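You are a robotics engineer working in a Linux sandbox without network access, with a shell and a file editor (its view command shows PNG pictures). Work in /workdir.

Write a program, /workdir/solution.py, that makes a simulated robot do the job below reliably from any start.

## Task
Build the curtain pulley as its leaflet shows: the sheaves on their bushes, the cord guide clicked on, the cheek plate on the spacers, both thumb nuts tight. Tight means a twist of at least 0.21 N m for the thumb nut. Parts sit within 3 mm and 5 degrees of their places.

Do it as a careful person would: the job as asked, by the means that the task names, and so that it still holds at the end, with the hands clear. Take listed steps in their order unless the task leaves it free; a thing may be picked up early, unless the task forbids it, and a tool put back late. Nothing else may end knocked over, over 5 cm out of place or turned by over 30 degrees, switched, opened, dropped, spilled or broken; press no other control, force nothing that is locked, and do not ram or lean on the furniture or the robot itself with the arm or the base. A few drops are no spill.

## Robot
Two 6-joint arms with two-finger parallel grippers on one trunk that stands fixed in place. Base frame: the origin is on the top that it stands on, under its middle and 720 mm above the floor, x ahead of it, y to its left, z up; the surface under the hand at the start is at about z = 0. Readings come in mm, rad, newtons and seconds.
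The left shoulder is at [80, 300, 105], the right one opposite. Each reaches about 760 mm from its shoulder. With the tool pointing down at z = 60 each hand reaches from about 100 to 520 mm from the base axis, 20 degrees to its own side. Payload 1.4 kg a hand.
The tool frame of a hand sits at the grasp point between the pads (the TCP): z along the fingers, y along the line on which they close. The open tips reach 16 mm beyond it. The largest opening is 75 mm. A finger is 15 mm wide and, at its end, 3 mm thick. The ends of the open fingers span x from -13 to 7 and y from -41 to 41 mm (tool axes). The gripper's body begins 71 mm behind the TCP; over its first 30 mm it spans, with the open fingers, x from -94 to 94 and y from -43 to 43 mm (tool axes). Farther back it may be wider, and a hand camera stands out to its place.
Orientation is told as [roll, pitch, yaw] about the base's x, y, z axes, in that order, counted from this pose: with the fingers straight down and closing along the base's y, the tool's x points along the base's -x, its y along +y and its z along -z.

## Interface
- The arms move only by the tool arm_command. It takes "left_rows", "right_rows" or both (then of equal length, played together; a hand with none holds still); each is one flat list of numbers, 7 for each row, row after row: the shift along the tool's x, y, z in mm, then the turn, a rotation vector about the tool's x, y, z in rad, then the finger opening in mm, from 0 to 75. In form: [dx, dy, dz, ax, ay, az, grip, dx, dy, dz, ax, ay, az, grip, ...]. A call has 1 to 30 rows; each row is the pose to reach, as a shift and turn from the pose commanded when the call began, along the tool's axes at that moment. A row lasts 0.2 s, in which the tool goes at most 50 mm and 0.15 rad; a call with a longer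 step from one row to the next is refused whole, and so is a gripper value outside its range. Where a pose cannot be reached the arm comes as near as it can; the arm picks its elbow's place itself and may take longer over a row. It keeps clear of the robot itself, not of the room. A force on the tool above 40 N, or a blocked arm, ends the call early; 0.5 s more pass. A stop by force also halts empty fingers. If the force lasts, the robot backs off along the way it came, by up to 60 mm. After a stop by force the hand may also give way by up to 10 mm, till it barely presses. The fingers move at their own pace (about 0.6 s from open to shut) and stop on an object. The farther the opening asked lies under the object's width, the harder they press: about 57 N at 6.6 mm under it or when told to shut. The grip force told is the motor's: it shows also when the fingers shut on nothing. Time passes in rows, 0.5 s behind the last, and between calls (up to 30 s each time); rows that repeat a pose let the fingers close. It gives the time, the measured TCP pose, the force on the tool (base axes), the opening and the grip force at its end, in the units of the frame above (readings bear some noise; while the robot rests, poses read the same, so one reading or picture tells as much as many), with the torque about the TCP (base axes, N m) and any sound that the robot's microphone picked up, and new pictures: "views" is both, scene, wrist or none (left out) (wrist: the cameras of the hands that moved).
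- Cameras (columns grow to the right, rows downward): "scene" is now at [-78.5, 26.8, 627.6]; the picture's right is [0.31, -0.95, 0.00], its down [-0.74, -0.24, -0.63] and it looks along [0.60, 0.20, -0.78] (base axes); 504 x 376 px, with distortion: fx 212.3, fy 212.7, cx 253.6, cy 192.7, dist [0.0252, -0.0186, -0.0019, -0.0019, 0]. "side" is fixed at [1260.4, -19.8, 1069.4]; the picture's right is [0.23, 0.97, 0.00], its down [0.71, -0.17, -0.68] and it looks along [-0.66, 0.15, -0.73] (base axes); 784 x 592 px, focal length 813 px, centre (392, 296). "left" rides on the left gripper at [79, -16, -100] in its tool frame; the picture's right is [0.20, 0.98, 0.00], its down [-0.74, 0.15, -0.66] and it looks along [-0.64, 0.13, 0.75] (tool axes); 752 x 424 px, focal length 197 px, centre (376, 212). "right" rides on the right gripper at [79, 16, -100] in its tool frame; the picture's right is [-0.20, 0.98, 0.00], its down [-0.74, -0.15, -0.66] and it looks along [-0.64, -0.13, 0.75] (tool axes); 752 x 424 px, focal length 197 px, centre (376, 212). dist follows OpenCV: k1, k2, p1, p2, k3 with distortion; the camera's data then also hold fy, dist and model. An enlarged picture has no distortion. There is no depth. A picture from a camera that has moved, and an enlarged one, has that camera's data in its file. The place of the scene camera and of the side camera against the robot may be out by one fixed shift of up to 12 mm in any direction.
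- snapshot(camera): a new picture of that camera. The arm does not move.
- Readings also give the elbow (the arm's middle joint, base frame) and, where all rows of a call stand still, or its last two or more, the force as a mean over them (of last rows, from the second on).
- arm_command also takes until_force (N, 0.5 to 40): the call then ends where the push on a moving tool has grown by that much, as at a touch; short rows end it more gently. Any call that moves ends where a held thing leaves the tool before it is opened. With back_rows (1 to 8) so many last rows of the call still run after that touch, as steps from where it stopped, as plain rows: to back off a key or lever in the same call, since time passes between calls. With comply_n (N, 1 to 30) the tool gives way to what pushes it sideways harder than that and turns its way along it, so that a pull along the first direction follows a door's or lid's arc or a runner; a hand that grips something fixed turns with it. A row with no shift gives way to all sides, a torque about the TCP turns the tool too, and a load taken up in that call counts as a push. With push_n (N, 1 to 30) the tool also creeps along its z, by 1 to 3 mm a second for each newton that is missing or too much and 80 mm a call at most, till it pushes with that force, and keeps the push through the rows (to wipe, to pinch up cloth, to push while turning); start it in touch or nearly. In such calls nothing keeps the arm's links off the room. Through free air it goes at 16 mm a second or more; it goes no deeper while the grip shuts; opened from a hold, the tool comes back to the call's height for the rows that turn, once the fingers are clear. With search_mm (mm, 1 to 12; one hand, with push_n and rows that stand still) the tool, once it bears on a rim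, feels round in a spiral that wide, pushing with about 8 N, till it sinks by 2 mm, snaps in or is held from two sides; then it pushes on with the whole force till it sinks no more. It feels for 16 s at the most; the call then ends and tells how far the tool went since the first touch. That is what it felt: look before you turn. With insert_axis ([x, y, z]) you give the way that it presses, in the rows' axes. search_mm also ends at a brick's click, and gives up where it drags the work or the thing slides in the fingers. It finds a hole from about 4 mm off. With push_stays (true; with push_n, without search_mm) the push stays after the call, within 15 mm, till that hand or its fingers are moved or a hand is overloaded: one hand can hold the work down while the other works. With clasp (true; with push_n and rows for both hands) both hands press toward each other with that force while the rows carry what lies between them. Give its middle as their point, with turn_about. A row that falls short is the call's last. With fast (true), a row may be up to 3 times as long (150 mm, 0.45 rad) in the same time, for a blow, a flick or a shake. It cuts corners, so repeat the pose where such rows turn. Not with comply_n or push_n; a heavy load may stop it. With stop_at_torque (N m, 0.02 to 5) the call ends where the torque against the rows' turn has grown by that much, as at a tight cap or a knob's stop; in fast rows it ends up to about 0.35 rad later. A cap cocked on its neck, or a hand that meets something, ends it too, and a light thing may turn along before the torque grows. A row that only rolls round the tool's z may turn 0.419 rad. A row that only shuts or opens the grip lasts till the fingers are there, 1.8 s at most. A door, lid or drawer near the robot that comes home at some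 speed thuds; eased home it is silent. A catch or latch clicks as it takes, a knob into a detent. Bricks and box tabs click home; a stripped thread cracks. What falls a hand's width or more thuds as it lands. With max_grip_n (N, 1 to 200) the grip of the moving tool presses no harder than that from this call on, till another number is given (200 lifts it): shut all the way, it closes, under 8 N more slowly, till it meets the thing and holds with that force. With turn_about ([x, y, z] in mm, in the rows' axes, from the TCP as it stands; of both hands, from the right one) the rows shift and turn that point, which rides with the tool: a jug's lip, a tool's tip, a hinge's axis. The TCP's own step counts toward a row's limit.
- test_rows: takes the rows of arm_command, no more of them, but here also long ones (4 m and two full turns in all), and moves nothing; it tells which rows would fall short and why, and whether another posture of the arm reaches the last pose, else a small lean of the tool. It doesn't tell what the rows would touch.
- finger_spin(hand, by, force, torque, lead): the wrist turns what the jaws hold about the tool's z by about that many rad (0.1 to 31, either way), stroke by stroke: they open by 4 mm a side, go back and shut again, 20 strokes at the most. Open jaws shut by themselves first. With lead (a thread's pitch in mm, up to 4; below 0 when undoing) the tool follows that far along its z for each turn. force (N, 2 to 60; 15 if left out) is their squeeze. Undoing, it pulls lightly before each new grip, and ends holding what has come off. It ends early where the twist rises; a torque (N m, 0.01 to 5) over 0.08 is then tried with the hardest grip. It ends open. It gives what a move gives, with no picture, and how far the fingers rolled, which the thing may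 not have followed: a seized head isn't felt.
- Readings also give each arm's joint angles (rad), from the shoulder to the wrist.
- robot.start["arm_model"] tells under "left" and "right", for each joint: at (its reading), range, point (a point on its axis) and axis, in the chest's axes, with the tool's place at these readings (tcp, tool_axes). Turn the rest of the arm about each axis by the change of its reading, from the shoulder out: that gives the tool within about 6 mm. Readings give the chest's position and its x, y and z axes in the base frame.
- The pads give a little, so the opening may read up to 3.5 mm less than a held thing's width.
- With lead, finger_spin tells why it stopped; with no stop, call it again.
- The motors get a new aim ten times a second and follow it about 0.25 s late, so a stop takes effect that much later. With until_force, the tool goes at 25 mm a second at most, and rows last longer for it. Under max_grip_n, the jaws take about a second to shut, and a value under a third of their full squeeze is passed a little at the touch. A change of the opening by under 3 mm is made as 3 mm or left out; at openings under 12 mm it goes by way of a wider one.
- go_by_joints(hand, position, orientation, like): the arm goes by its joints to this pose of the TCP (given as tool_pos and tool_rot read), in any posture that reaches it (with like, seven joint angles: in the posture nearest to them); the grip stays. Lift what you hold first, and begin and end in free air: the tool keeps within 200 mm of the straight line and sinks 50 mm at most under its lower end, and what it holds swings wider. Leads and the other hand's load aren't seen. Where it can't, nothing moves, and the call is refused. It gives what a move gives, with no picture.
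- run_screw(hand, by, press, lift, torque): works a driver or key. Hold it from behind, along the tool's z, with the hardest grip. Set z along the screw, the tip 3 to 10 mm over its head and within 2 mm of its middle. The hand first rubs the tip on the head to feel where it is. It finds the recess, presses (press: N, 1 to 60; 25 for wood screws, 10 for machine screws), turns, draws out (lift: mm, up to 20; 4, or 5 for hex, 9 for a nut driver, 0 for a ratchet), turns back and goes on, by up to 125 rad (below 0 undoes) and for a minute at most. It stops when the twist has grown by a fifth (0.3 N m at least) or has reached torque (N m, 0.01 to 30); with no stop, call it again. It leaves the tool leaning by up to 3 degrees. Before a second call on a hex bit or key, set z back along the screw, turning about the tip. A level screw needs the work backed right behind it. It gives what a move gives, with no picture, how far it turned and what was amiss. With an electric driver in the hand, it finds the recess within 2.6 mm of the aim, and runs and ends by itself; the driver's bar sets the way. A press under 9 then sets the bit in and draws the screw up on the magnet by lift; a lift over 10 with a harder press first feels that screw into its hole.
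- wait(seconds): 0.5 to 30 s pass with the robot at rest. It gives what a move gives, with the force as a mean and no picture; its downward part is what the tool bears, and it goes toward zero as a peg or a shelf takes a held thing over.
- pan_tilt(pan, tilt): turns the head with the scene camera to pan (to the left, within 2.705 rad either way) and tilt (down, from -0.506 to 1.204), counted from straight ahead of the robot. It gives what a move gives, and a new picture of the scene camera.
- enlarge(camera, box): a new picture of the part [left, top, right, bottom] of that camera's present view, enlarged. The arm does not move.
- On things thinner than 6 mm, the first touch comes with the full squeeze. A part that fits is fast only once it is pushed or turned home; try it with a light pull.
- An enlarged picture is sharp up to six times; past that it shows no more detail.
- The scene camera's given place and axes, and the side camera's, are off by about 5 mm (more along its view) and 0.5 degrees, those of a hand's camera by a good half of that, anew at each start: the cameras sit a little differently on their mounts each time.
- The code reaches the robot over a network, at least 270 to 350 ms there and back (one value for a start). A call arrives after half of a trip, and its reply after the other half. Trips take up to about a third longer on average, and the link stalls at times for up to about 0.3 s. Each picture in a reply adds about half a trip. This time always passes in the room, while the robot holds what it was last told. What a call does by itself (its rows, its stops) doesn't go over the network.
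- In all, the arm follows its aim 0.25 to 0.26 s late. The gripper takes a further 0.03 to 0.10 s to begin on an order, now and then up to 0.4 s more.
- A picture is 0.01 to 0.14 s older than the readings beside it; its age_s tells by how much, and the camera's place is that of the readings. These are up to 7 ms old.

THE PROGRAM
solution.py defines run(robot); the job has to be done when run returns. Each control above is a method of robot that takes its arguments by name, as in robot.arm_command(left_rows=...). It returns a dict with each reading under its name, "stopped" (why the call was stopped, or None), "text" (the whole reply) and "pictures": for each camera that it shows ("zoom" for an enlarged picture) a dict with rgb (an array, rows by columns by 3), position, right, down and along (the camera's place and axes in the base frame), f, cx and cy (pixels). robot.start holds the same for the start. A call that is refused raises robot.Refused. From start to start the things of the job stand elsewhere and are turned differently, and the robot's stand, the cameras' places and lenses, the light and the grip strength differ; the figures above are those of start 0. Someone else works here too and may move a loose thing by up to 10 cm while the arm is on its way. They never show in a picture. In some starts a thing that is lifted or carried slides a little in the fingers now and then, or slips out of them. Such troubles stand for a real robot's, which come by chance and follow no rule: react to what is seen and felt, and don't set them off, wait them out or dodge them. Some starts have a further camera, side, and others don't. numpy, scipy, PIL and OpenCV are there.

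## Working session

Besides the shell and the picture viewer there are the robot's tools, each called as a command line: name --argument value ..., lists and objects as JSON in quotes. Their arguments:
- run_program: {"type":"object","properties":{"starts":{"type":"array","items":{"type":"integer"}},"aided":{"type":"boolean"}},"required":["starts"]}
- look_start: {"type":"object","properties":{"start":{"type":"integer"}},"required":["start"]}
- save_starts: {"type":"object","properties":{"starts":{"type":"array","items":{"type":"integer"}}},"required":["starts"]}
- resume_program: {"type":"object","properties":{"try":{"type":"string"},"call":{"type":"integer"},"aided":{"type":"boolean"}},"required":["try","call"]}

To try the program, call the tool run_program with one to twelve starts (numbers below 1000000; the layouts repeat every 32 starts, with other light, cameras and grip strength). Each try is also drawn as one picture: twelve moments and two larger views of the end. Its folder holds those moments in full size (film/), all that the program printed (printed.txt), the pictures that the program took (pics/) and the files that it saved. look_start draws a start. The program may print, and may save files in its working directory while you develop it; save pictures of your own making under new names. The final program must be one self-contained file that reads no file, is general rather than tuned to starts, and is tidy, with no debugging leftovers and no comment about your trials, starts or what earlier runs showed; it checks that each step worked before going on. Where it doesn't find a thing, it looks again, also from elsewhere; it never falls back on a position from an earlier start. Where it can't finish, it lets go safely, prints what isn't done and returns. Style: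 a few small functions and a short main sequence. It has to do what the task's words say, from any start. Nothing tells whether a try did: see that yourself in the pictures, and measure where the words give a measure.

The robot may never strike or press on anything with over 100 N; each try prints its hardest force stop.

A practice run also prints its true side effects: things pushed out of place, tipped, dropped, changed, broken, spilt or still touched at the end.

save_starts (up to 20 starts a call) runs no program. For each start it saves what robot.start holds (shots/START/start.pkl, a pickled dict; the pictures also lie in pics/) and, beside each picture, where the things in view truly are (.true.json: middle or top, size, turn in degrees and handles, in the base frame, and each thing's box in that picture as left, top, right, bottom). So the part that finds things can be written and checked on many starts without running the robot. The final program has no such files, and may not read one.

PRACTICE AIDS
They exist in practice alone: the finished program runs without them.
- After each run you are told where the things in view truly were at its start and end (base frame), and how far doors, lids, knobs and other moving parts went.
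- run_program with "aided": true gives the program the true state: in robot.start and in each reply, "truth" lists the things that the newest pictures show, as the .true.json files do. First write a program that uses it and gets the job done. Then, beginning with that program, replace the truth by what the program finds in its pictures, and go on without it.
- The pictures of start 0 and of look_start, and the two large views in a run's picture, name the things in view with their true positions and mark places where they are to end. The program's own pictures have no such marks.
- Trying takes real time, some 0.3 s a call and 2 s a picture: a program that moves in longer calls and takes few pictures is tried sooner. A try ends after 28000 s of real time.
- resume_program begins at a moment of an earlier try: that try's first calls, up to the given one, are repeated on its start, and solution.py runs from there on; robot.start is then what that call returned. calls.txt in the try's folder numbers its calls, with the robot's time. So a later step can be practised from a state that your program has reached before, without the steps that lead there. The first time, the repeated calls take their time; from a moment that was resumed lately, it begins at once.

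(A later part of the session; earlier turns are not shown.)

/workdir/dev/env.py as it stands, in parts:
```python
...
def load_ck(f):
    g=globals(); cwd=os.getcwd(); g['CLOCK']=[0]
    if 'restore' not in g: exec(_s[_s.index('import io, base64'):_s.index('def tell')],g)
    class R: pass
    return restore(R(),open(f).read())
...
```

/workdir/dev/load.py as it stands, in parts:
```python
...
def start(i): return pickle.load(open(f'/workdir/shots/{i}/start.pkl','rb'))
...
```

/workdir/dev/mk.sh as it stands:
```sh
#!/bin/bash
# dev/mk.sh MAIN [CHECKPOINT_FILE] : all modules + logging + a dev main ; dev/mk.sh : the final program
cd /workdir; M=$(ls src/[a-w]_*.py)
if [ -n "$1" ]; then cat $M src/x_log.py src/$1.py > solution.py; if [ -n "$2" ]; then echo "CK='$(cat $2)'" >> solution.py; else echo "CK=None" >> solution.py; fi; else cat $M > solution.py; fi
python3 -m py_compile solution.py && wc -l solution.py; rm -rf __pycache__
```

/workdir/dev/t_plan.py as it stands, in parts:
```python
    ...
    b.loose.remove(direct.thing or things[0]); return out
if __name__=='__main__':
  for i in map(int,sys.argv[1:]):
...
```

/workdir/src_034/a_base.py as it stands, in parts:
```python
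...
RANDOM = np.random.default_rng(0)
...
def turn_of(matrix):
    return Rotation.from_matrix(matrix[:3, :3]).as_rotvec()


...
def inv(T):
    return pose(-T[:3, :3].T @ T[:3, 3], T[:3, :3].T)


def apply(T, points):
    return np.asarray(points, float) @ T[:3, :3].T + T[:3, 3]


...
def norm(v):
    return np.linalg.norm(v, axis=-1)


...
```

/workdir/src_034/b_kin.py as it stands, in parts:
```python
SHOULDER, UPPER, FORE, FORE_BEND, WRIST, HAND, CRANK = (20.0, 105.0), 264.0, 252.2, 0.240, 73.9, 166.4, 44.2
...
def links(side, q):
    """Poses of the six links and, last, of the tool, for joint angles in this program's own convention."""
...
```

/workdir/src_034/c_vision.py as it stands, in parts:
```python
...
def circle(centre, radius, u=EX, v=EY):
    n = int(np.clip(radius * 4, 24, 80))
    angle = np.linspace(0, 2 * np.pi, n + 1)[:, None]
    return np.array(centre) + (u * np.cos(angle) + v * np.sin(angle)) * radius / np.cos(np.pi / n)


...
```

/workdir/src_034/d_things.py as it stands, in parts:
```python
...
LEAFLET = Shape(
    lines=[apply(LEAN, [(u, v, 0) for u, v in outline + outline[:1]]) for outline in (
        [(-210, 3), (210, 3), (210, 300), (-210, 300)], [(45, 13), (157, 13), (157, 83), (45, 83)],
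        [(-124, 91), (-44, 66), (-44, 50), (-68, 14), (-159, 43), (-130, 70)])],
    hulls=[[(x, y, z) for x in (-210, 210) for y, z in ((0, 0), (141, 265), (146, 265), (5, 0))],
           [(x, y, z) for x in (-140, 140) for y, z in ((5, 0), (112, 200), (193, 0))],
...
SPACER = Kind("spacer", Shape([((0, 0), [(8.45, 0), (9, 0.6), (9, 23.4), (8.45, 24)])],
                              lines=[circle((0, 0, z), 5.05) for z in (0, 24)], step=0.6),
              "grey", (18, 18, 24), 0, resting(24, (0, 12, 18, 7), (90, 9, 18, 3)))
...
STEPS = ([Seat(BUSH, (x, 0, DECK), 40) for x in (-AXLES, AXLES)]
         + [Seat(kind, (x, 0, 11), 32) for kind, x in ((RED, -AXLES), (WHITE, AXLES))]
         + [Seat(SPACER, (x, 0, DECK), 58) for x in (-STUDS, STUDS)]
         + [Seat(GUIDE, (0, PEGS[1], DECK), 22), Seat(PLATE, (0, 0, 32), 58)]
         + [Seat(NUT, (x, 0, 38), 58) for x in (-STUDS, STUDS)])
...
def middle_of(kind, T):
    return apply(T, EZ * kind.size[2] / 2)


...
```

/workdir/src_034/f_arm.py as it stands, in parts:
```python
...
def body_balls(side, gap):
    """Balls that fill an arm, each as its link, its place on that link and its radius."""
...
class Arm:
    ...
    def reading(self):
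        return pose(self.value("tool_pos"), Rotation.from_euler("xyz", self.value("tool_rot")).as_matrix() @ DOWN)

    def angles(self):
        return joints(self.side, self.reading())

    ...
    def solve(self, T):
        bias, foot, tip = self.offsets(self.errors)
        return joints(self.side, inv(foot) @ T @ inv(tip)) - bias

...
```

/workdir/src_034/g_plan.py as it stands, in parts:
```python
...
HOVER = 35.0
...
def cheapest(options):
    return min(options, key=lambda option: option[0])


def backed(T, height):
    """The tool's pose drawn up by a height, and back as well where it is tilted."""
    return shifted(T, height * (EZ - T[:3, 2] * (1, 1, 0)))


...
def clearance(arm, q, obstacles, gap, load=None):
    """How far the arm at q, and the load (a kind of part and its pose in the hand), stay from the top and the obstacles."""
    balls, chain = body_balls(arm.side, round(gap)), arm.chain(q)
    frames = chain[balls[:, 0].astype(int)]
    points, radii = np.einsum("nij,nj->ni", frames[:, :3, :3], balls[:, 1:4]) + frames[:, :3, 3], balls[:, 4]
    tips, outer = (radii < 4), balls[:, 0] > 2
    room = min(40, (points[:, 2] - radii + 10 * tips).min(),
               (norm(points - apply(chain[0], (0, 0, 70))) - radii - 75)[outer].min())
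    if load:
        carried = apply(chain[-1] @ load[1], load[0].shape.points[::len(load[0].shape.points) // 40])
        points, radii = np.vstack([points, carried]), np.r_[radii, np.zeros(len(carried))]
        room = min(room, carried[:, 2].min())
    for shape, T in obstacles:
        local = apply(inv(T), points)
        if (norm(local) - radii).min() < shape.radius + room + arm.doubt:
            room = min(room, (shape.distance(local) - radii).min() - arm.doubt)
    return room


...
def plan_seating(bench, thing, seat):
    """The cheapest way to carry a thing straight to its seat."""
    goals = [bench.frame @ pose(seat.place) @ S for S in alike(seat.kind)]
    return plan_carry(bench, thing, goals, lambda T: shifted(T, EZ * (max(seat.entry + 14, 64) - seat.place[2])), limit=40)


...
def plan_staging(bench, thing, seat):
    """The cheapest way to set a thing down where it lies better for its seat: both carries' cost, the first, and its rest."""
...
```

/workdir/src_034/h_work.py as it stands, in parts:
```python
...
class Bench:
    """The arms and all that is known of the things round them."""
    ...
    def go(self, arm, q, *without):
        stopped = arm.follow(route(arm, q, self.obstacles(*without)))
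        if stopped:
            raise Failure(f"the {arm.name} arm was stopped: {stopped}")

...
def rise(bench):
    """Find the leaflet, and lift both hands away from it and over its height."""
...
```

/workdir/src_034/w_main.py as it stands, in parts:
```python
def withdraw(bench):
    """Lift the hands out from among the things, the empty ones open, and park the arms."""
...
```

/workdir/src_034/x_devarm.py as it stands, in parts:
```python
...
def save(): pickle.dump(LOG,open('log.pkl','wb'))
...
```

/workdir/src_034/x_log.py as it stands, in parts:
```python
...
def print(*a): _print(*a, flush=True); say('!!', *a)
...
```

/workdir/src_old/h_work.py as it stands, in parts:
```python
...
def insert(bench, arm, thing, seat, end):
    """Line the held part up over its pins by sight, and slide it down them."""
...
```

```bash
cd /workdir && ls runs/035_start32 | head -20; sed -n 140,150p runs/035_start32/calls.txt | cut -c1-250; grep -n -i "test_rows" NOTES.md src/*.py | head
```

```text
calls.txt
ck_101_bush.txt
ck_141_redsheave.txt
f001_survey.jpg
f002_hand_82.jpg
f003_frame_40.jpg
f004_frame_92.jpg
f005_hand_85.jpg
f006_frame_92.jpg
f007_frame_88.jpg
f008_frame_92.jpg
f009_frame_87.jpg
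f010_frame_85.jpg
f011_frame_92.jpg
f012_frame_87.jpg
f013_frame_85.jpg
f014_frame_92.jpg
f015_frame_92.jpg
f016_frame_88.jpg
f017_frame_85.jpg
140 229.0 s enlarge
141 229.4 s enlarge
142 234.5 s arm_command
143 241.1 s arm_command
144 248.1 s arm_command
145 254.0 s arm_command
146 254.3 s enlarge
147 255.9 s arm_command
148 256.9 s arm_command
149 257.9 s arm_command
150 259.1 s arm_command
```

```bash
cd /workdir && cat > src/x_probe.py <<'EOF'

def run(robot):
    bench = Bench(robot); rise(bench); withdraw(bench)
    arm = bench.arms[0]
    bench.go(arm, np.array([0.35, -0.3, 1.35, 1.4, 0, 0]))
    q0, A, out, t0 = arm.angles(), arm.reading(), [], time.time()
    while len(out) < 900 and time.time() - t0 < 1100:
        q = RANDOM.uniform((-0.6, -1.0, 0.4, -0.8, -1.2, -2), (2.0, 1.6, 2.95, 1.48, 1.2, 2))
        T = links(-1, q)[-1]
        near = min(norm(T[:2, 3] - (60, 300)) - 60, norm(T[:2, 3] - (60, -300)) - 20, norm(T[:2, 3]) - 40)
        if not (10 < T[2, 3] < 130 and T[2, 2] < -0.45 and near < 230 and T[0, 3] > -20): continue
        path = q0 + (q - q0) * (np.linspace(0, 1, 31)[1:, None] ** 0.55)
        steps = [inv(A) @ links(-1, p)[-1] for p in path]
        try: r = robot.test_rows(right_rows=[float(x) for D in steps for x in (*D[:3, 3], *turn_of(D), 60.0)])
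        except robot.Refused as e: r = dict(text='REFUSED ' + str(e))
        out.append((path, r['text']))
        if len(out) % 50 == 0: pickle.dump((bench.arms[1].angles(), out), open('probe.pkl', 'wb'))
    pickle.dump((bench.arms[1].angles(), out), open('probe.pkl', 'wb'))
    print(len(out), time.time() - t0, list(r.keys()))
EOF
dev/mk.sh x_probe
```

```text
1667 solution.py
```

run_program --starts '[39]'

```text
start 39: the program ran to its end; ended at 341 s after 909 calls; force stops 0; side effects: none; picture: runs/036_start39/film.png
truly, at the start (base frame, mm): bronze bush middle [240.0, 45.0, 12.0], turned -153.0 degrees; red sheave wheel middle [323.0, -307.0, 9.0], turned -112.0 degrees; spacer sleeve middle [169.0, 106.0, 12.0], turned -179.0 degrees; bronze bush middle [381.0, -217.0, 12.0], turned 6.0 degrees; white sheave wheel middle [344.0, 150.0, 9.0], turned -179.0 degrees; spacer sleeve middle [303.0, 375.0, 12.0], turned 157.0 degrees; cheek plate middle [460.0, 217.0, 19.0], turned -90.0 degrees; thumb nut middle [335.0, 301.0, 9.0], turned -163.0 degrees; thumb nut middle [441.0, -343.0, 9.0], turned -12.0 degrees; cord guide middle [156.0, -25.0, 9.0], turned 26.0 degrees; batten rest middle [460.0, 217.0, 8.0], turned -90.0 degrees; pulley frame middle [359.0, -30.0, 29.0], turned -90.0 degrees; curtain pulley leaflet middle [632.0, -57.0, 133.0], turned -99.0 degrees
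truly, at the end (base frame, mm): bronze bush middle [240.0, 45.0, 12.0], turned -153.0 degrees; red sheave wheel middle [323.0, -307.0, 9.0], turned -112.0 degrees; spacer sleeve middle [169.0, 106.0, 12.0], turned -179.0 degrees; bronze bush middle [381.0, -217.0, 12.0], turned 6.0 degrees; white sheave wheel middle [344.0, 150.0, 9.0], turned -179.0 degrees; spacer sleeve middle [303.0, 375.0, 12.0], turned 157.0 degrees; cheek plate middle [460.0, 217.0, 19.0], turned -90.0 degrees; thumb nut middle [335.0, 301.0, 9.0], turned -163.0 degrees; thumb nut middle [441.0, -343.0, 9.0], turned -12.0 degrees; cord guide middle [156.0, -25.0, 9.0], turned 26.0 degrees; pulley frame middle [359.0, -30.0, 29.0], turned -90.0 degrees; curtain pulley leaflet middle [632.0, -57.0, 133.0], turned -99.0 degrees
900 198.90724635124207 ['stopped', 'text', 'every row is in reach', 'pictures']
```

```bash
cd /workdir/dev && cat > t_probe.py <<'EOF'
from env import *
import re
ql,out=pickle.load(open('/workdir/runs/036_start39/probe.pkl','rb'))
if __name__=='__main__':
  print(ql); C=collections.Counter(); ex={}
  for p,t in out:
    k=re.sub(r'[\d.]+','#',t)[:110]; C[k]+=1; ex[k]=t
  for k,n in C.most_common(9): print(n,ex[k][:420].replace('\n',' // '))
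EOF
python3 t_probe.py
```

```text
[1.903 0.122 0.849 1.424 0.011 0.002]
536 every row is in reach
34 right hand would fall short: row 25, 26, 27, 28, 29, 30 (row 25: the arm would meet the robot's body; short by 11.0 mm and 0.035 rad; no clear posture reaches the last pose from here)
32 right hand would fall short: row 24, 25, 26, 27, 28, 29, 30 (row 24: the arm would meet the robot's body; short by 5.0 mm and 0.017 rad; no clear posture reaches the last pose from here)
32 right hand would fall short: row 29, 30 (row 29: the arm would meet the robot's body; short by 8.0 mm and 0.017 rad; no clear posture reaches the last pose from here)
22 right hand would fall short: row 23, 24, 25, 26, 27, 28, 29, 30 (row 23: the arm would meet the robot's body; short by 10.0 mm and 0.035 rad; no clear posture reaches the last pose from here; it does with the tool turned by [0.017, -0.401, 0.332] rad about the base axes)
21 right hand would fall short: row 21, 22, 23, 24, 25, 26, 27, 28, 29, 30 (row 21: the arm would meet the robot's body; short by 3.0 mm and 0.017 rad; no clear posture reaches the last pose from here; it does with the tool turned by [0.332, 0.401, -0.052] rad about the base axes)
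20 right hand would fall short: row 28, 29, 30 (row 28: the arm would meet the robot's body; short by 4.0 mm and 0.035 rad; no clear posture reaches the last pose from here; it does with the tool turned by [-0.035, 0.244, 0.087] rad about the base axes)
20 right hand would fall short: row 26, 27, 28, 29, 30 (row 26: the arm would meet the robot's body; short by 10.0 mm and 0.052 rad; no clear posture reaches the last pose from here; it does with the tool turned by [-0.227, -0.052, 0.122] rad about the base axes)
19 right hand would fall short: row 30 (row 30: the arm would meet the robot's body; short by 7.0 mm and 0.052 rad; no clear posture reaches the last pose from here; it does with the tool turned by [-0.105, 0.227, -0.052] rad about the base axes)
```

```bash
cd /workdir/dev && cat > t_probe2.py <<'EOF'
from t_probe import *
bad,good=[],[]
for p,t in out:
    m=re.search(r'\(row (\d+): ([^;]*); short by ([\d.]+)',t)
    if not m: good+=list(p[12::2]); good.append(p[-1]); continue
    k=int(m[1])-1; why=m[2]; good+=list(p[12:k:2])
    T,U=links(-1,p[k])[-1],links(-1,p[k-1])[-1]; s=min(float(m[3])/max(norm(T[:3,3]-U[:3,3]),1),1)
    bad.append((why,p[k]+(p[k-1]-p[k])*s,p[k]))
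print(collections.Counter(w for w,_,_ in bad),len(good))
balls=body_balls(-1,60)
def pts(q):
    ch=np.array(links(-1,q)); fr=ch[balls[:,0].astype(int)]
    return np.einsum("nij,nj->ni", fr[:, :3, :3], balls[:, 1:4]) + fr[:, :3, 3]
def seg(P,a,b):
    a,b=np.array(a,float),np.array(b,float); s=np.clip((P-a)@(b-a)/((b-a)@(b-a)),0,1); return norm(P-a-s[...,None]*(b-a))
if __name__=='__main__':
  import matplotlib; matplotlib.use('Agg'); import matplotlib.pyplot as plt
  f,ax=plt.subplots(1,2,figsize=(13,9))
  G=np.array([links(-1,q)[-1][:3,3] for q in good]); G=G[G[:,2]<140]; ax[0].plot(G[:,0],G[:,1],'g.',ms=2)
  W=np.array([links(-1,q)[4][:3,3] for q in good]); ax[1].plot(W[:,0],W[:,1],'g.',ms=2)
  for w,q,_ in bad:
    c='r' if 'body' in w else 'b' if 'other' in w else 'k'; L=links(-1,q); ax[0].plot(*L[-1][:2,3],c+'.'); ax[1].plot(*L[4][:2,3],c+'.')
  for a in ax: a.set_aspect('equal'); a.grid(); a.plot([60,60,0],[300,-300,0],'k+')
  plt.tight_layout(); plt.savefig('s.png',dpi=70)
EOF
python3 t_probe2.py
```

```text
Counter({"the arm would meet the robot's body": 335, 'the arm would meet the other arm': 26, 'joint 6 at its end (1 is at the shoulder)': 3}) 7303Traceback (most recent call last):
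  File "/workdir/dev/t_probe2.py", line 17, in <module>
    import matplotlib; matplotlib.use('Agg'); import matplotlib.pyplot as plt
    ^^^^^^^^^^^^^^^^^
ModuleNotFoundError: No module named 'matplotlib'
```

```bash
cd /workdir/dev && cat > t_probe3.py <<'EOF'
from t_probe2 import *
im=np.full((1000,1200,3),255,np.uint8)
def P(p,k): return (int(p[0]+150+600*k),int(500-p[1]*0.9))
for q in good:
    L=links(-1,q)
    if L[-1][2,3]<140: cv2.circle(im,P(L[-1][:2,3],0),1,(0,180,0),-1)
    cv2.circle(im,P(L[4][:2,3],1),1,(0,180,0),-1)
for w,q,_ in bad:
    c=(0,0,255) if 'body' in w else (255,0,0) if 'other' in w else (0,0,0); L=links(-1,q)
    cv2.circle(im,P(L[-1][:2,3],0),3,c,-1); cv2.circle(im,P(L[4][:2,3],1),3,c,-1)
for k in (0,1):
    for p in ((60,300),(60,-300),(0,0)): cv2.circle(im,P(p,k),45,(0,0,0),1)
cv2.imwrite('s.png',im)
EOF
python3 t_probe3.py
```

```text
Counter({"the arm would meet the robot's body": 335, 'the arm would meet the other arm': 26, 'joint 6 at its end (1 is at the shoulder)': 3}) 7303
```

View /workdir/dev/s.png

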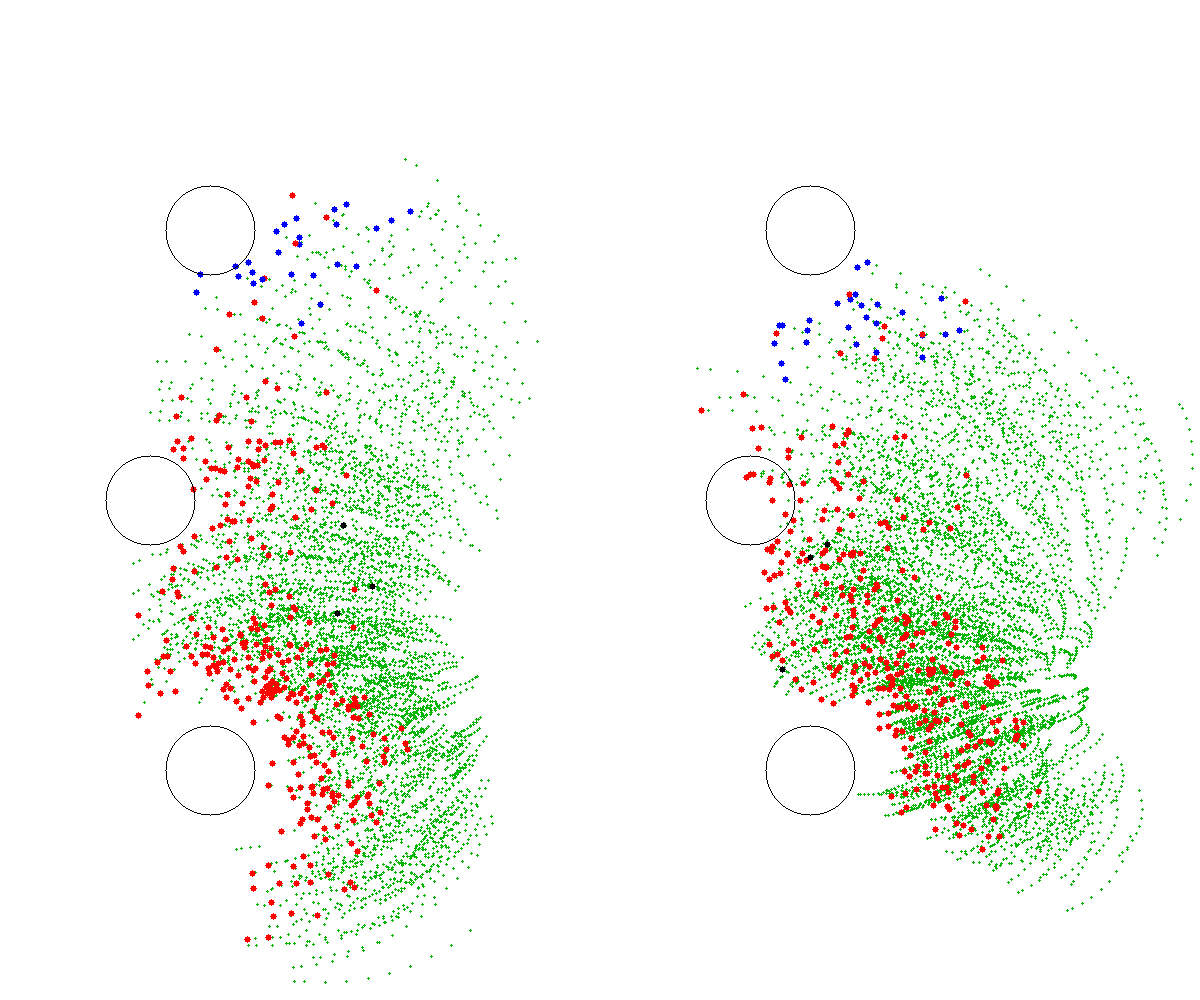

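```bash
cd /workdir/dev && cat > t_probe4.py <<'EOF'
from t_probe2 import *
from scipy.optimize import minimize
bad=[b for b in bad if 'meet' in b[0]]
LB=np.array([links(-1,q) for _,q,_ in bad]); LG=np.array([links(-1,q) for q in good])
near=np.min([norm(LG[:,-1,:2,3]-c) for c in ((60,300),(60,-300),(0,0))],0)<300; LG=LG[near]
def tf(L,k,p): return np.einsum('nij,mj->nmi',L[:,k,:3,:3],np.array(p,float))+L[:,k,None,:3,3]
s=np.linspace(0,1,7)[:,None]
def parts(L,x):
    bar=tf(L,6,np.array([x[0],0,x[2]])*(1-s)+s*np.array([x[1],0,x[2]]))
    fing=tf(L,6,np.array([x[4],0,x[5]])*(1-s)+s*np.array([x[6],0,x[7]]))
    wr=tf(L,5,s*np.array([0,0,x[9]]))
    fore=tf(L,2,[(-58*k,0,FORE-238*k) for k in s[:,0]])
    return [(bar,x[3]),(fing,x[8]),(wr,x[10]),(fore,x[11])]
def obst(x): return [((60,-300,0),(60,-300,x[12]),x[13]),((60,300,0),(60,300,x[14]),x[15]),((x[18],0,0),(x[19],0,x[16]),x[17])]
def table(L,x): return np.array([[seg(P,a,b).min(1)-r-R if not(i==3 and j==0) else np.full(len(L),999.) for j,(a,b,R) in enumerate(obst(x))] for i,(P,r) in enumerate(parts(L,x))])
def res(x):
    b,g=table(LB,x).min((0,1)),table(LG,x).min((0,1)); return np.r_[b,np.minimum(g,0),(x-x0)*.05]
x0=np.array([-94,94,-85,45,0,-70,0,0,30,80,40,45,110,55,300,55,300,55,0,0.])
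if __name__=='__main__':
  x=least_squares(res,x0,loss='soft_l1',f_scale=3,max_nfev=40,diff_step=None,x_scale=10).x; print(x.round(0))
  tb=table(LB,x); b=tb.min((0,1)); g=table(LG,x).min((0,1))
  print(np.percentile(b,[1,5,25,50,75,95,99]),(g<-3).sum(),len(g))
  w=tb.reshape(12,-1).argmin(0)
  for k in range(12):
    if (w==k).any(): print(k//3,k%3,(w==k).sum(),np.percentile(b[w==k],[0,25,50,75,100]).round())
  np.save('/tmp/x.npy',x)
EOF
time python3 t_probe4.py
```

```text
Counter({"the arm would meet the robot's body": 335, 'the arm would meet the other arm': 26, 'joint 6 at its end (1 is at the shoulder)': 3}) 7303
[-73.  89. -94.   3. -42. -79. -21. -53.  55.  26.  27.  57. 106.  73. 300.  35. 313.  33.  51. -98.]
[-25.747 -14.131  -1.898   3.467  11.917  28.88   43.113] 98 7000
0 0 82 [-30.  -0.   7.  16.  44.]
0 1 1 [2. 2. 2. 2. 2.]
0 2 14 [-9.  2.  5. 10. 25.]
1 0 156 [-28.  -2.   3.  12.  50.]
1 1 32 [-26.  -5.   0.  12.  47.]
1 2 61 [-22.  -2.   3.  12.  43.]
2 1 2 [1. 2. 3. 5. 6.]
2 2 1 [-2. -2. -2. -2. -2.]
3 2 12 [-16.  -1.   8.  19.  35.]
real	0m35.092s
user	0m37.652s
sys	0m0.049s
```

```bash
cd /workdir/dev && cat > t_probe5.py <<'EOF'
from t_probe4 import *
def allp(L):
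    fr=L[:,balls[:,0].astype(int)]; return np.einsum('nbij,bj->nbi',fr[:,:,:3,:3],balls[:,1:4])+fr[:,:,:3,3]
PB,PG=allp(LB),allp(LG); outer=balls[:,0]>2
def tab(P):
    return np.array([(seg(P,(60,-300,0),(60,-300,105))-balls[:,4])[:,outer].min(1),(seg(P,(60,300,0),(60,300,350))-balls[:,4]).min(1),(seg(P,(0,0,0),(0,0,250))-balls[:,4]).min(1)])
tb,tg=tab(PB),tab(PG); w=(tb-np.array([[20],[0],[0]])).argmin(0)
for k in range(3):
    print(k,(w==k).sum(),'bad',np.percentile(tb[k,w==k],[0,10,50,75,90,95,98,100]).round(),'good',np.percentile(tg[k],[0,.2,1,5]).round())
    idx=np.where(w==k)[0]; idx=idx[np.argsort(-tb[k,idx])[:5]]
    for i in idx: print('     ',tb[:,i].round(),bad[i][1].round(2),LB[i,-1,:3,3].round(),bad[i][0][-9:])
EOF
python3 t_probe5.py
```

```text
Counter({"the arm would meet the robot's body": 335, 'the arm would meet the other arm': 26, 'joint 6 at its end (1 is at the shoulder)': 3}) 7303
0 230 bad [ 33.  58.  73.  79.  89.  95. 104. 119.] good [47. 57. 66. 80.]
      [119. 396. 137.] [ 0.85  0.01  2.28  1.22 -0.32  0.62] [  91. -150.   57.] ot's body
      [115. 316. 105.] [ 1.18  0.09  2.18  1.28 -0.1  -0.57] [ 120. -173.   50.] ot's body
      [114. 376. 146.] [ 0.89  0.02  2.25  1.35 -0.52 -1.6 ] [ 115. -163.   43.] ot's body
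      [105. 310.  88.] [ 1.34 -0.05  2.23  1.29  0.05  0.63] [  74. -169.   61.] ot's body
      [105. 388. 172.] [ 0.88 -0.8   2.82  0.18 -0.07  0.1 ] [ 204. -100.   62.] ot's body
1 32 bad [ 9. 17. 30. 40. 57. 65. 67. 69.] good [ 20.  36.  69. 138.]
      [382.  69.  79.] [ 1.42  0.84  1.02  1.05 -0.09 -0.65] [144. 182.  25.] ot's body
      [467.  66. 112.] [ 1.27  0.81  1.14  0.45 -0.34  0.76] [150. 284.  64.] other arm
      [502.  63.  97.] [ 1.28  1.04  0.92  0.51 -0.91 -1.78] [143. 339.  41.] ot's body
      [434.  57.  83.] [1.43 0.62 1.34 0.63 0.13 1.52] [115. 247.  70.] ot's body
      [459.  56.  95.] [ 1.34  0.83  1.2   0.61 -0.54 -1.88] [146. 285.  28.] ot's body
2 99 bad [-23.  -6.  23.  39.  51.  61.  76.  88.] good [-19.  -3.  16.  48.]
      [109. 301.  88.] [ 1.34 -0.01  2.18  1.32  0.05 -0.32] [ 112. -176.   70.] ot's body
      [117. 243.  84.] [ 1.3   0.51  2.03  1.39 -0.07  0.6 ] [  63. -152.   26.] ot's body
      [112. 372.  75.] [ 1.05 -0.51  2.71  0.72 -0.57  1.18] [  28. -108.   49.] ot's body
      [122. 345.  70.] [ 0.93 -0.25  2.56  0.88 -0.73  1.6 ] [ 45. -79.  71.] ot's body
      [ 92. 346.  70.] [ 1.79 -0.91  2.81  0.27  0.33 -0.34] [ 77. -64.  83.] ot's body
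```

```bash
cd /workdir/dev && cat > t_probe6.py <<'EOF'
from t_probe import *
bad,good=[],[]
for p,t in out:
    m=re.search(r'\(row (\d+): ([^;]*); short by ([\d.]+) mm and ([\d.]+)',t)
    if not m: good+=list(p[17::4]); continue
    k=int(m[1])-1; good+=[p[k-1]]
    if 'meet' in m[2]: bad.append((m[2],p[k],float(m[3]),float(m[4]),p[k-1]))
LB=np.array([links(-1,b[1]) for b in bad]); LG=np.array([links(-1,q) for q in good]); S=np.array([b[2] for b in bad])
step=np.array([norm(links(-1,b[1])[-1][:3,3]-links(-1,b[4])[-1][:3,3]) for b in bad])
print(np.percentile(S,[0,10,50,90,100]),np.percentile(step,[0,10,50,90,100]),np.percentile(S/step,[0,10,50,90,100]))
def seg(P,a,b):
    a,b=np.array(a,float),np.array(b,float); s=np.clip((P-a)@(b-a)/((b-a)@(b-a)),0,1); return norm(P-a-s[...,None]*(b-a))
def tf(L,k,p): return np.einsum('nij,mj->nmi',L[:,k,:3,:3],np.array(p,float))+L[:,k,None,:3,3]
s=np.linspace(0,1,4)[:,None]
# own foot only
own=np.array(['body' in b[0] for b in bad])&(LB[:,-1,1,3]<-200); gown=(LG[:,-1,1,3]<-200)&(norm(LG[:,-1,:2,3]-(60,-300))<300)
print(own.sum(),gown.sum())
def cl(L,x):
    P=np.concatenate([tf(L,6,x[5:].reshape(-1,4)[:,:3])],1); r=x[5:].reshape(-1,4)[:,3]
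    return (seg(P,(x[0],x[1],x[2]),(x[0],x[1],x[3]))-r).min(1)
best=[]
rng=np.random.default_rng(0)
for n in range(12):
    x0=np.r_[60,-300,0,105,0,np.c_[rng.uniform(-90,90,5),rng.uniform(-30,30,5),rng.uniform(-130,10,5),np.full(5,95)].ravel()]
    f=lambda x:np.r_[cl(LB[own],x)+S[own]*.5,np.minimum(cl(LG[gown],x),0),(x-x0)*.02]
    r=least_squares(f,x0,loss='soft_l1',f_scale=3,max_nfev=60,x_scale=10); best.append((r.cost,r.x))
for c,x in sorted(best,key=lambda b:b[0])[:3]:
    print(round(c),x[:4].round(),x[5:].reshape(-1,4).round().tolist(),np.percentile(cl(LB[own],x)+S[own]*.5,[0,5,25,75,95,100]).round())
EOF
time python3 t_probe6.py
```

```text
[ 3.  4.  7. 11. 19.] [ 2.626  5.712  8.577 13.373 21.636] [0.193 0.403 0.848 1.289 1.98 ]
159 867
2424 [  57. -303.   -0.  108.] [[-27.0, -34.0, -52.0, 103.0], [75.0, -62.0, -18.0, 21.0], [-4.0, 38.0, -23.0, 85.0], [-53.0, 18.0, -74.0, 114.0], [78.0, 18.0, -93.0, 84.0]] [-20.  -9.  -2.   6.  17.  35.]
2440 [  57. -302.    0.  105.] [[-56.0, 23.0, -73.0, 109.0], [0.0, 41.0, -31.0, 82.0], [70.0, 10.0, -19.0, 39.0], [84.0, 19.0, -96.0, 80.0], [-32.0, -7.0, -59.0, 128.0]] [-21. -11.  -2.   5.  16.  30.]
2521 [  59. -302.    0.  106.] [[-34.0, -7.0, -56.0, 127.0], [-56.0, 26.0, -74.0, 105.0], [58.0, 9.0, -23.0, 48.0], [83.0, 19.0, -97.0, 80.0], [-9.0, 22.0, -50.0, 103.0]] [-21. -11.  -2.   6.  17.  32.]
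real	0m12.741s
user	0m24.654s
sys	0m0.067s
```

```bash
cd /workdir/dev && cat > t_body.py <<'EOF'
from env import *
def seg(P,a,b):
    a,b=np.array(a,float),np.array(b,float); s=np.clip((P-a)@(b-a)/((b-a)@(b-a)),0,1); return norm(P-a-s[...,None]*(b-a))
def tab(arm,T):
    balls=body_balls(arm.side,60); q=arm.solve(T); fr=np.array(links(arm.side,q))[balls[:,0].astype(int)]; P=np.einsum('bij,bj->bi',fr[:,:3,:3],balls[:,1:4])+fr[:,:3,3]; y=300*arm.side; outer=balls[:,0]>2
    return arm.name,T[:3,3].round(),q.round(2),np.array([(seg(P,(60,y,0),(60,y,105))-balls[:,4])[outer].min(),(seg(P,(60,-y,0),(60,-y,350))-balls[:,4]).min(),(seg(P,(0,0,0),(0,0,250))-balls[:,4]).min()]).round()
for r,ck,k in ((32,'141',2),(41,'168',1),(45,'322',6),(63,'324',6)):
    b=load_ck(glob.glob('/workdir/runs/035_start%d/ck_%s*'%(r,ck))[0]); seat=STEPS[k]; things=[t for t in b.loose if t.kind is seat.kind]
    c=cheapest(plan_seating(b,t,seat) for t in things) if k!=6 else cheapest(plan_staging(b,t,seat) for t in things)[1]
    print(r,round(c.cost),*tab(c.arm,c.start)); print('     ',*tab(c.arm,c.end))
EOF
python3 t_body.py; grep -v found ../runs/035_start63/trace.txt | awk '/CHECKPOINT.*cord/{f=1} f' | grep -v TEXT | head -24 | cut -c1-150
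```

```text
32 10 left [155. 240.  16.] [-0.47 -0.09  2.46  1.03  0.06 -0.21] [ 61. 485. 230.]
      left [413. 175.  27.] [-0.1   0.53  1.63  1.06  0.31 -1.14] [315. 525. 264.]
41 1 left [219. 277.  23.] [-0.14 -0.17  2.4   1.   -0.04 -0.09] [ 63. 546. 258.]
      left [362. 116.  31.] [-0.44  0.43  1.68  1.12 -0.04 -1.17] [290. 412. 249.]
45 3 right [141. 225.  25.] [ 1.42  1.04  0.62  1.07 -0.02  0.02] [421.  39.  64.]
      right [213. -46.  22.] [ 1.52 -0.02  2.8  -0.58  0.72 -0.85] [171. 293.  53.]
63 1 right [ 175. -170.   24.] [ 0.84 -0.09  2.32  0.93 -0.05  0.1 ] [ 92. 396. 182.]
      right [218. 212.  22.] [ 1.45  0.62  1.93 -0.42  0.3  -1.34] [378.  88.  49.]
 547.3 CHECKPOINT 324 cord guide
 547.3 plan r 1 t0
 547.3 pick  
 583.6    fit cord guide [168] 0.98 [-0.03  0.05 -0.01  0.06 -0.01 -0.1 ]
 585.6    move [ 174.1 -170.3   46.2] off [-0.3 -0.5 -0.4] [-0.4  0.1 -0.1] F [ 0.4 -0.1  0. ] gap 39.9
 586.6    move [ 173.9 -170.3   32.2] off [-0.3  0.6  1. ] [-0.  -0.1 -0.1] F [ 0.4 -1.4  1.1] gap 39.9
 587.7    move [ 173.9 -170.3   24.2] off [ 0.4  0.3 -0.4] [-0.   0.3  0.1] F [-1.1  0.1 -0.2] gap 39.9
 589.2    grip 21.1 54.1
 590.3    move [ 174.2 -170.3   59.2] off [ 1.1 -0.3 -1.4] [-0.2  0.2  0.1] F [-0.7 -0.7 -1. ] gap 21.1
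 590.3   pick -> True cpu 3
 590.3 set_down  right  
 595.8    fit cord guide [169] 0.97 [-0.93 -0.36 -0.02 -0.67 -0.42 -0.28]
 601.0    move [214.3 206.1  29.1] off [-10.4 -15.4  18.7] [-0.5  0.4 -0. ] F [ 1.  -0.3 -0.7] gap 21.1
 605.3    move [217.8 212.2  21.1] off [-13.8 -21.4  26.7] [-0.5  0.4 -0. ] F [ 0.1 -1.1 -0.6] gap 21.1
 607.2    push [204.  190.8  47.8] off [-11.6 -18.5  23.8] [-0.2 -0.1  0.3] F 0 [ 1.   2.1 -0.6] T [0.02 0.05 0.04]
 611.0    push [177.7 145.2 105.6] off [-10.9 -19.6  24.8] [-0.1 -0.1  0.3] F 0 [ 0.8 -0.3 -0.6] T [ 0.02 -0.04  0.03]
 611.0 plan l 1 t0
 611.0 pick  
 633.8    fit cord guide [170] 0.21 [ 0.08 -0.08 -0.24 -0.01  0.01  0.07]
 633.8 !! Trouble: the cord guide is not where it was.
 639.6    move [221.1 224.5  95.4] off [-0.3 -0.1 -3.4] [0.2 0.3 0.1] F [-1.3 -0.1 -0.6] gap 45.5
 645.7 survey 
 660.0   survey ->  cpu 9
 660.0 explore  
```

```bash
cd /workdir/dev && cat > t_probe7.py <<'EOF'
from t_probe4 import *
def allp(L):
    fr=L[:,balls[:,0].astype(int)]; return np.einsum('nbij,bj->nbi',fr[:,:,:3,:3],balls[:,1:4])+fr[:,:,:3,3]
PB,PG=allp(LB),allp(LG); outer=balls[:,0]>2
def tab(P):
    return np.array([(seg(P,(60,-300,0),(60,-300,105))-balls[:,4])[:,outer].min(1),(seg(P,(60,300,0),(60,300,350))-balls[:,4]).min(1),(seg(P,(0,0,0),(0,0,250))-balls[:,4]).min(1),(seg(P,(0,0,0),(-70,0,600))-balls[:,4]).min(1)])
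tb,tg=tab(PB),tab(PG)
for i in np.argsort(-LB[:,-1,1,3])[:75]:
    if LB[i,-1,0,3]>130: print(tb[:,i].round().astype(int),bad[i][1].round(1),LB[i,-1,:3,3].round().astype(int),LB[i,4,:3,3].round().astype(int),bad[i][0][-4:])
m=(tg[0]>130)&(tg[1]>90)
for lo in range(0,100,10): print(lo,((tg[2]>=lo)&(tg[2]<lo+10)&m).sum(),((tb[2]>=lo)&(tb[2]<lo+10)&(tb[0]>130)&(tb[1]>90)).sum(),end=' | ')
EOF
python3 t_probe7.py
```

```text
Counter({"the arm would meet the robot's body": 335, 'the arm would meet the other arm': 26, 'joint 6 at its end (1 is at the shoulder)': 3}) 7303
[502  63  97 122] [ 1.3  1.   0.9  0.5 -0.9 -1.8] [143 339  41] [216 220 142] body
[510  17  66  76] [ 1.5  0.9  0.8  0.7  0.3 -1.6] [197 329 180] [101 223 276]  arm
[488  39  67  80] [ 1.5  0.8  1.2  0.1  0.3 -0.1] [185 322 107] [111 216 221]  arm
[525  21  46  69] [ 1.5  1.2  0.7  0.4  0.7 -1.4] [261 321  54] [118 264 131]  arm
[500  20  58  73] [1.5 0.9 1.  0.5 0.6 0.7] [176 314  91] [ 99 229 219] body
[489  29  72  92] [1.4 0.9 0.6 0.8 0.1 0.3] [147 312 154] [128 217 296]  arm
[491  25  52  74] [ 1.5  0.9  1.1  0.3  0.6 -1.8] [241 310  89] [106 229 157]  arm
[470  17  71  77] [ 1.5  0.7  1.2  0.3  0.2 -1.5] [186 306 153] [ 98 192 246]  arm
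[510  47  86 110] [ 1.3  1.1  0.6  0.9 -0.2  1. ] [134 306  78] [192 224 218]  arm
[488  12  43  67] [ 1.5  1.1  0.6  0.7  0.7 -0.2] [227 302  81] [107 258 197]  arm
[461  43  87 105] [ 1.4  0.8  0.8  0.7 -0.   0.3] [150 291 113] [152 208 264]  arm
[459  56  95 116] [ 1.3  0.8  1.2  0.6 -0.5 -1.9] [146 285  28] [173 184 165] body
[467  66 112 134] [ 1.3  0.8  1.1  0.5 -0.3  0.8] [150 284  64] [209 189 194]  arm
[434  31 100 120] [1.3 0.7 1.4 0.5 0.2 1.9] [187 262  32] [172 158 168]  arm
[450  15  55  68] [ 1.5  0.9  0.7  0.9  0.6 -0.9] [206 259 133] [ 87 219 250]  arm
[419  35  19  31] [ 1.6  0.6  1.6  0.3  0.5 -1.8] [141 251 104] [ 32 151 192]  arm
[434  21  80  55] [1.6 0.7 0.9 0.7 0.7 0. ] [164 249 180] [ 57 189 301]  arm
[427  61  46  68] [ 1.5  0.6  1.6  0.1  0.6 -1.4] [227 233  97] [ 91 163 175] body
[400  22  54  52] [ 1.6  0.9  0.7  1.1  0.6 -0.4] [170 217 131] [ 60 200 262]  arm
[381  30  43  35] [ 1.6  0.9  0.7  1.2  0.8 -0.1] [151 196 128] [ 32 194 252]  arm
[382  69  79  95] [ 1.4  0.8  1.   1.  -0.1 -0.6] [144 182  25] [133 180 196] body
[308 155  -5  18] [ 1.6  0.3  2.2 -0.   0.7 -1.6] [176 119  67] [ 38  48 141] body
[287 211  10  27] [ 1.4 -0.1  2.1  0.4  0.4  0.9] [139  66 119] [101 -17 265] body
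[300 196   3  29] [ 1.6  0.1  1.9  0.8  0.3 -1.5] [131  64 101] [ 39  18 239] body
[260 230  40  50] [ 1.3 -0.1  2.3  0.2  0.3  1. ] [172  60  66] [130 -26 209] body
[297 198 -20   8] [ 1.7  0.2  2.   0.6  0.9 -1.4] [175  59 123] [ 21  24 191] body
[306 148  34  44] [1.5 0.4 1.6 1.  0.6 0.9] [166  58  66] [ 96  72 223] body
[225 189 -15   6] [ 1.7  0.1  2.1  0.4  0.9 -0.1] [143  51  78] [ 19  20 194] body
[250 245  13  29] [ 1.5 -0.3  2.3  0.3  0.6  0.9] [150  33 144] [ 73 -59 267] body
0 20 13 | 10 34 10 | 20 55 12 | 30 70 14 | 40 112 10 | 50 135 4 | 60 139 0 | 70 156 0 | 80 176 0 | 90 197 0 | 
```

```bash
cd /workdir && for r in 033 035; do echo == $r; grep -v found runs/${r}_start35/trace.txt | awk '/CHECKPOINT.*spacer/{f++} f==2' | head -14 | cut -c1-170; done; ls runs/035_start35 | grep -E 'f1[78]'; ls runs/035_start35/ck* runs/033_start35/ck*; grep found runs/035_start41/trace.txt | tail -2 | cut -c1-300
```

```text
== 033
 660.6 CHECKPOINT 360 spacer
 660.6 plan r 13 t40
 660.6 pick  
 672.6    fit spacer [186] 0.11 [ 0.86 -2.28 -3.02  0.    0.    0.  ]
 672.6 !! Trouble: the spacer is not where it was.
 676.2    move [ 705.3 -251.5  100.1] off [-0.1 -3.8 -8.8] [ 0.1  0.8 -0.2] F [6.5 1.5 1.2] gap 46.4
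 689.6 survey 
 702.2   survey ->  cpu 32
 702.2 come_over  ('spacer', (92.0, 0, 8.0)) 10
 749.9    fit frame [188] 0.85 [ 1.58  0.87 -0.16  0.06  0.12 -0.1 ]
 749.9    fit spacer [189] 0.34 [-1.33  0.17 -1.77 -0.16  0.06 -0.  ]
 749.9   seated NONE
 749.9 explore  
 762.5   explore ->  cpu 9
== 035
 631.7 CHECKPOINT 353 spacer
 631.7 plan r 30 t48
 631.7 pick  
 647.6    fit spacer [179] 0.91 [-0.01  0.05  0.13 -0.09  0.04 -0.  ]
 651.5    move [ 732.8 -257.4   52.1] off [ 0.9 -0.   0.6] [ 0.1 -0.1 -0.2] F [-2.  -0.7 -0.3] gap 36.5
 652.5    move [ 742.4 -261.8   38.1] off [0.5 3.  4.8] [ 0.2 -0.5  0.3] F [-5.  -0.5 -0.1] gap 36.5
 656.8    move [ 747.8 -264.2   30.1] off [2.  1.9 9.6] [ 0.2 -0.9  0.1] F [-4.2  1.8  9.4] gap 36.5
 658.2    grip 0.0 40.4
 658.2 !! Trouble: the spacer is not in the hand.
 661.0    move [ 728.4 -254.5   70.5] off [ -4.6 -10.9 -38.7] [-0.4  4.8 -0.6] F [-2.4 -1.3  1.5] gap 9.9
 666.2    TEXT right hand out of reach, approached as far as the arm can: row 1 (row 1: the arm is stretched; short by 11.0 mm and 0.035 rad)
 666.2 survey 
 678.3   survey ->  cpu 13
 678.3 come_over  ('spacer', (92.0, 0, 8.0)) 10
f170_frame_91.jpg
f171_spacer_86.jpg
f172_frame_89.jpg
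f173_spacer_82.jpg
f174_frame_88.jpg
f175_spacer_86.jpg
f176_frame_88.jpg
f177_frame_94.jpg
f178_spacer_93.jpg
f179_spacer_91.jpg
f180_survey.jpg
f181_frame_88.jpg
f182_spacer_41.jpg
f183_survey.jpg
f184_survey.jpg
f185_survey.jpg
f186_survey.jpg
f187_survey.jpg
f188_survey.jpg
f189_survey.jpg
runs/033_start35/ck_131_bush.txt
runs/033_start35/ck_178_redsheave.txt
runs/033_start35/ck_233_whitesheave.txt
runs/033_start35/ck_299_spacer.txt
runs/033_start35/ck_360_spacer.txt
runs/033_start35/ck_555_cordguide.txt
runs/033_start35/ck_630_cheekplate.txt
runs/035_start35/ck_108_bush.txt
runs/035_start35/ck_151_redsheave.txt
runs/035_start35/ck_225_whitesheave.txt
runs/035_start35/ck_295_spacer.txt
runs/035_start35/ck_353_spacer.txt
 847.0 found [('gui', 1, 263, 193, 9), ('pla', 0, 630, 298, 19), ('nut', 0, 487, 77, 9), ('nut', 0, 127, 178, 9)] frame [392.36 145.81] MISSING ['spacer']
 883.0 found [('gui', 1, 263, 193, 9), ('pla', 0, 630, 298, 19), ('nut', 0, 487, 77, 9), ('nut', 0, 127, 178, 9)] frame [392.37 145.81] MISSING ['spacer']
```

View /workdir/runs/035_start35/f179_spacer_91.jpg

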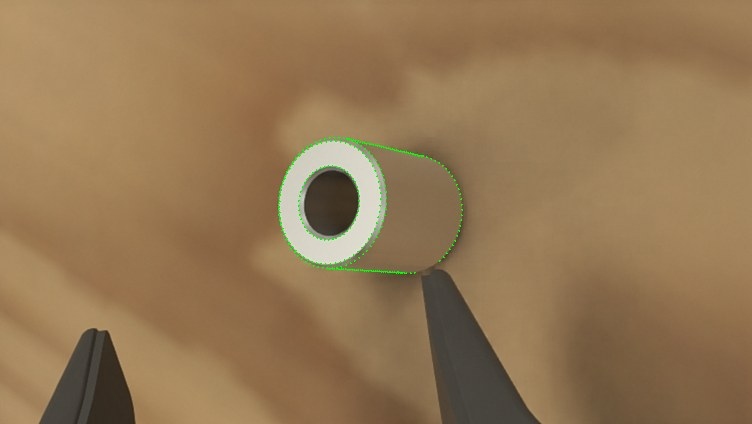

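```bash
cd /workdir && grep -v found runs/033_start35/trace.txt | awk '/CHECKPOINT.*spacer/{f++} f==2' | grep -E 'plan|grip|Trouble|move|fit spa|set_down' | sed -n 5,32p | cut -c1-150; grep -E 'found' runs/035_start35/trace.txt | sed -n '1p;$p' | cut -c1-400;  grep -E 'found' runs/035_start41/trace.txt | grep -o "('spa[^)]*)" | sort | uniq -c; cd dev; cat > /tmp/t.py <<'EOF'
import sys; sys.path.insert(0,'/workdir/dev')
from env import *
for f in ('035_start35/ck_353*','033_start35/ck_360*','035_start41/ck_344*'):
    b=load_ck(glob.glob('/workdir/runs/'+f)[0]); th=[t for t in b.loose if t.kind is SPACER][0]; print(f,th.middle,apply(inv(b.fixtures[LEAFLET]),th.middle))
    for a in b.arms: print(a.errors*np.repeat([100,100,1,100,1,100],3))
    c=plan_staging(b,th,STEPS[5])[1]
    if c.arm: print(c.cost,c.arm.solve(c.start),c.arm.solve(backed(c.start,HOVER)),c.start[2],np.degrees(np.arcsin(c.start[2,:2])),middle_of(SPACER,c.hold))
EOF
python3 /tmp/t.py
```

```text
 749.9    fit spacer [189] 0.34 [-1.33  0.17 -1.77 -0.16  0.06 -0.  ]
 762.5 !! Trouble: no hand can bring the spacer to its seat.
 837.5    fit spacer [193] 0.34 [-2.64  0.68 -3.27 -0.15  0.1   0.  ]
 938.3 plan r 14 t36
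 953.9    fit spacer [199] 0.89 [-0.02  0.01  0.04  0.09 -0.01  0.  ]
 959.0    move [ 699.3 -327.3   51.5] off [-1.1 -2.  -5.4] [ 0.1  0.7 -0.2] F [-3.1  0.7  1. ] gap 35.7
 960.0    move [ 705.3 -333.    37.5] off [-1.2  3.7  4.8] [-0.1 -0.7  0.4] F [-4.2  2.4  2.8] gap 35.7
 964.6    move [ 708.7 -336.3   29.5] off [ 1.   0.2 -0.5] [ 0.2 -0.3  0.1] F [3.1 1.2 3.8] gap 35.7
 966.3    grip 16.7 57.0
 967.4    move [ 693.8 -321.9   64.5] off [ -8.7  -8.4 -31.4] [-0.2  4.  -0.6] F [-5.1  0.  -1. ] gap 16.7
 967.4 set_down  right  
 974.1    fit spacer [200] 0.23 [-2.55 -2.09  3.03 -0.04  0.17  0.1 ]
 974.1    fit spacer [201] 0.30 [ 1.86  0.67 -1.33  0.05 -0.45 -0.28]
 976.9    move [ 315.9 -228.6   32.9] off [-0.9 -0.7 -0.3] [ 0.2  0.2 -0.4] F [-2.6  0.5 -0.8] gap 16.3
 981.0    move [ 317.  -224.    24.9] off [0.4 0.4 1.5] [ 0.2  0.  -0.2] F [-0.2 -1.3  4.9] gap 16.3
 985.6 plan r 2 t10
 989.8    fit spacer [202] 0.92 [ 0.01 -0.01 -0.02 -0.02  0.02  0.  ]
 991.7    move [ 314.2 -207.6   44.5] off [-0.7 -0.6 -0.6] [-0.3  0.1 -0. ] F [-2.5 -0.7 -0.6] gap 35.3
 992.8    move [ 316.6 -206.9   30.5] off [0.6 1.  0.6] [-0.2 -0.   0.2] F [0.9 0.3 0.7] gap 35.3
 993.9    move [ 317.9 -206.6   22.5] off [-0.2  0.1  0.3] [ 0.2 -0.  -0.1] F [ 1.3  1.7 -0.1] gap 35.3
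 995.3    grip 16.7 57.5
 996.3    move [ 312.1 -208.2   57.5] off [-1.3 -0.3 -2.5] [-0.   0.3  0.2] F [0.7 1.  0.1] gap 16.7
 999.8    fit spacer [203] 0.92 [-0.03  0.09  0.21  0.01  0.07 -0.  ]
1005.5    move [377.7 -63.2  90.9] off [-0.9  0.3  0.8] [ 0.  -0.  -0.1] F [-1.  -0.8 -0.4] gap 16.7
1005.5    fit spacer [205] 0.95 [ 0.11  0.14 -0.05  0.35 -0.09  0.  ]
1009.0    move [376.7 -61.9  83.5] off [ 0.2  0.2 -0.4] [ 0.2 -0.1  0. ] F [0.1 0.8 0.7] gap 16.7
1009.0    fit spacer [207] 0.90 [ 0.02  0.01 -0.06  0.05  0.08  0.01]
1012.8    fit spacer [209] 0.93 [-0.02 -0.   -0.    0.    0.06  0.01]
  32.4 found [('nut', 0, 236, -77, 9), ('she', 0, 307, -23, 9), ('nut', 0, 491, -199, 9), ('bus', 0, 284, 78, 12), ('spa', 0, 752, -263, 12), ('pla', 0, 723, -58, 19), ('gui', 1, 186, -143, 8), ('she', 0, 413, 92, 9), ('spa', 0, 353, 60, 12), ('bus', 0, 618, 37, 12)] frame [473.38 -61.76] MISSING []
1608.6 !! Trouble: no spacer is to be found.
     11 ('spa', 0, 457, 402, 12)
      2 ('spa', 0, 762, 153, 12)
035_start35/ck_353* [ 752.941 -263.754   12.   ] [-301.282   31.797   12.   ]
[-0.303 -0.004  1.852  1.427 -1.578  0.053 12.153 -4.957 -0.977 -1.03  -1.231 -0.043  0.666 -0.037 -0.495 -0.451  0.176  0.006]
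[ -0.919   0.151   0.319  -5.859  -4.096  -2.898 -10.739  -0.856   2.878   0.779  -0.164  -0.128   0.519   0.122  -0.002   0.391   0.272  -0.045]
30.057579327453016 [ 0.227  1.251  0.644  0.501  0.467 -1.978] [ 0.254  1.073  0.851  0.483  0.485 -1.955] [ 0.574 -0.47  -0.671 25.173] [ 35.    -28.024] [-6.204  3.444 11.918]
033_start35/ck_360* [ 752.923 -263.81    12.   ] [-12.72  -95.067  12.   ]
[-0.454  0.12   2.276  1.423 -1.561  0.101 13.143 -3.615 -0.778 -0.635 -1.616 -0.064  0.538  0.182  0.267 -0.385  0.164 -0.025]
[-0.842 -0.068  0.063 -5.093 -4.174 -2.976 -9.758 -1.669  0.333  0.611 -0.475 -0.118 -0.244 -0.268  0.772  0.515  0.262  0.01 ]
15.64003370680732 [ 0.046  1.236  0.491  0.527 -0.001  0.205] [ 0.045  1.005  0.8    0.45  -0.002  0.204] [-0.743  0.162 -0.649 24.72 ] [-48.      9.316] [ 4.022 -1.312 14.661]
035_start41/ck_344* [762.919 153.485  12.   ] [-248.841   65.575   12.   ]
[-0.798 -1.123  1.058  1.05  -0.516 -5.432 18.908 -0.124 -1.215 -0.47  -0.118 -0.112  0.571  0.155  0.289 -0.091 -0.028 -0.067]
[ 0.257  0.17  -1.544 -7.522  4.997 -4.386 -2.893  6.761 -1.114  1.161 -0.185  0.036  0.179  0.241  0.538  0.114 -0.025 -0.073]
```

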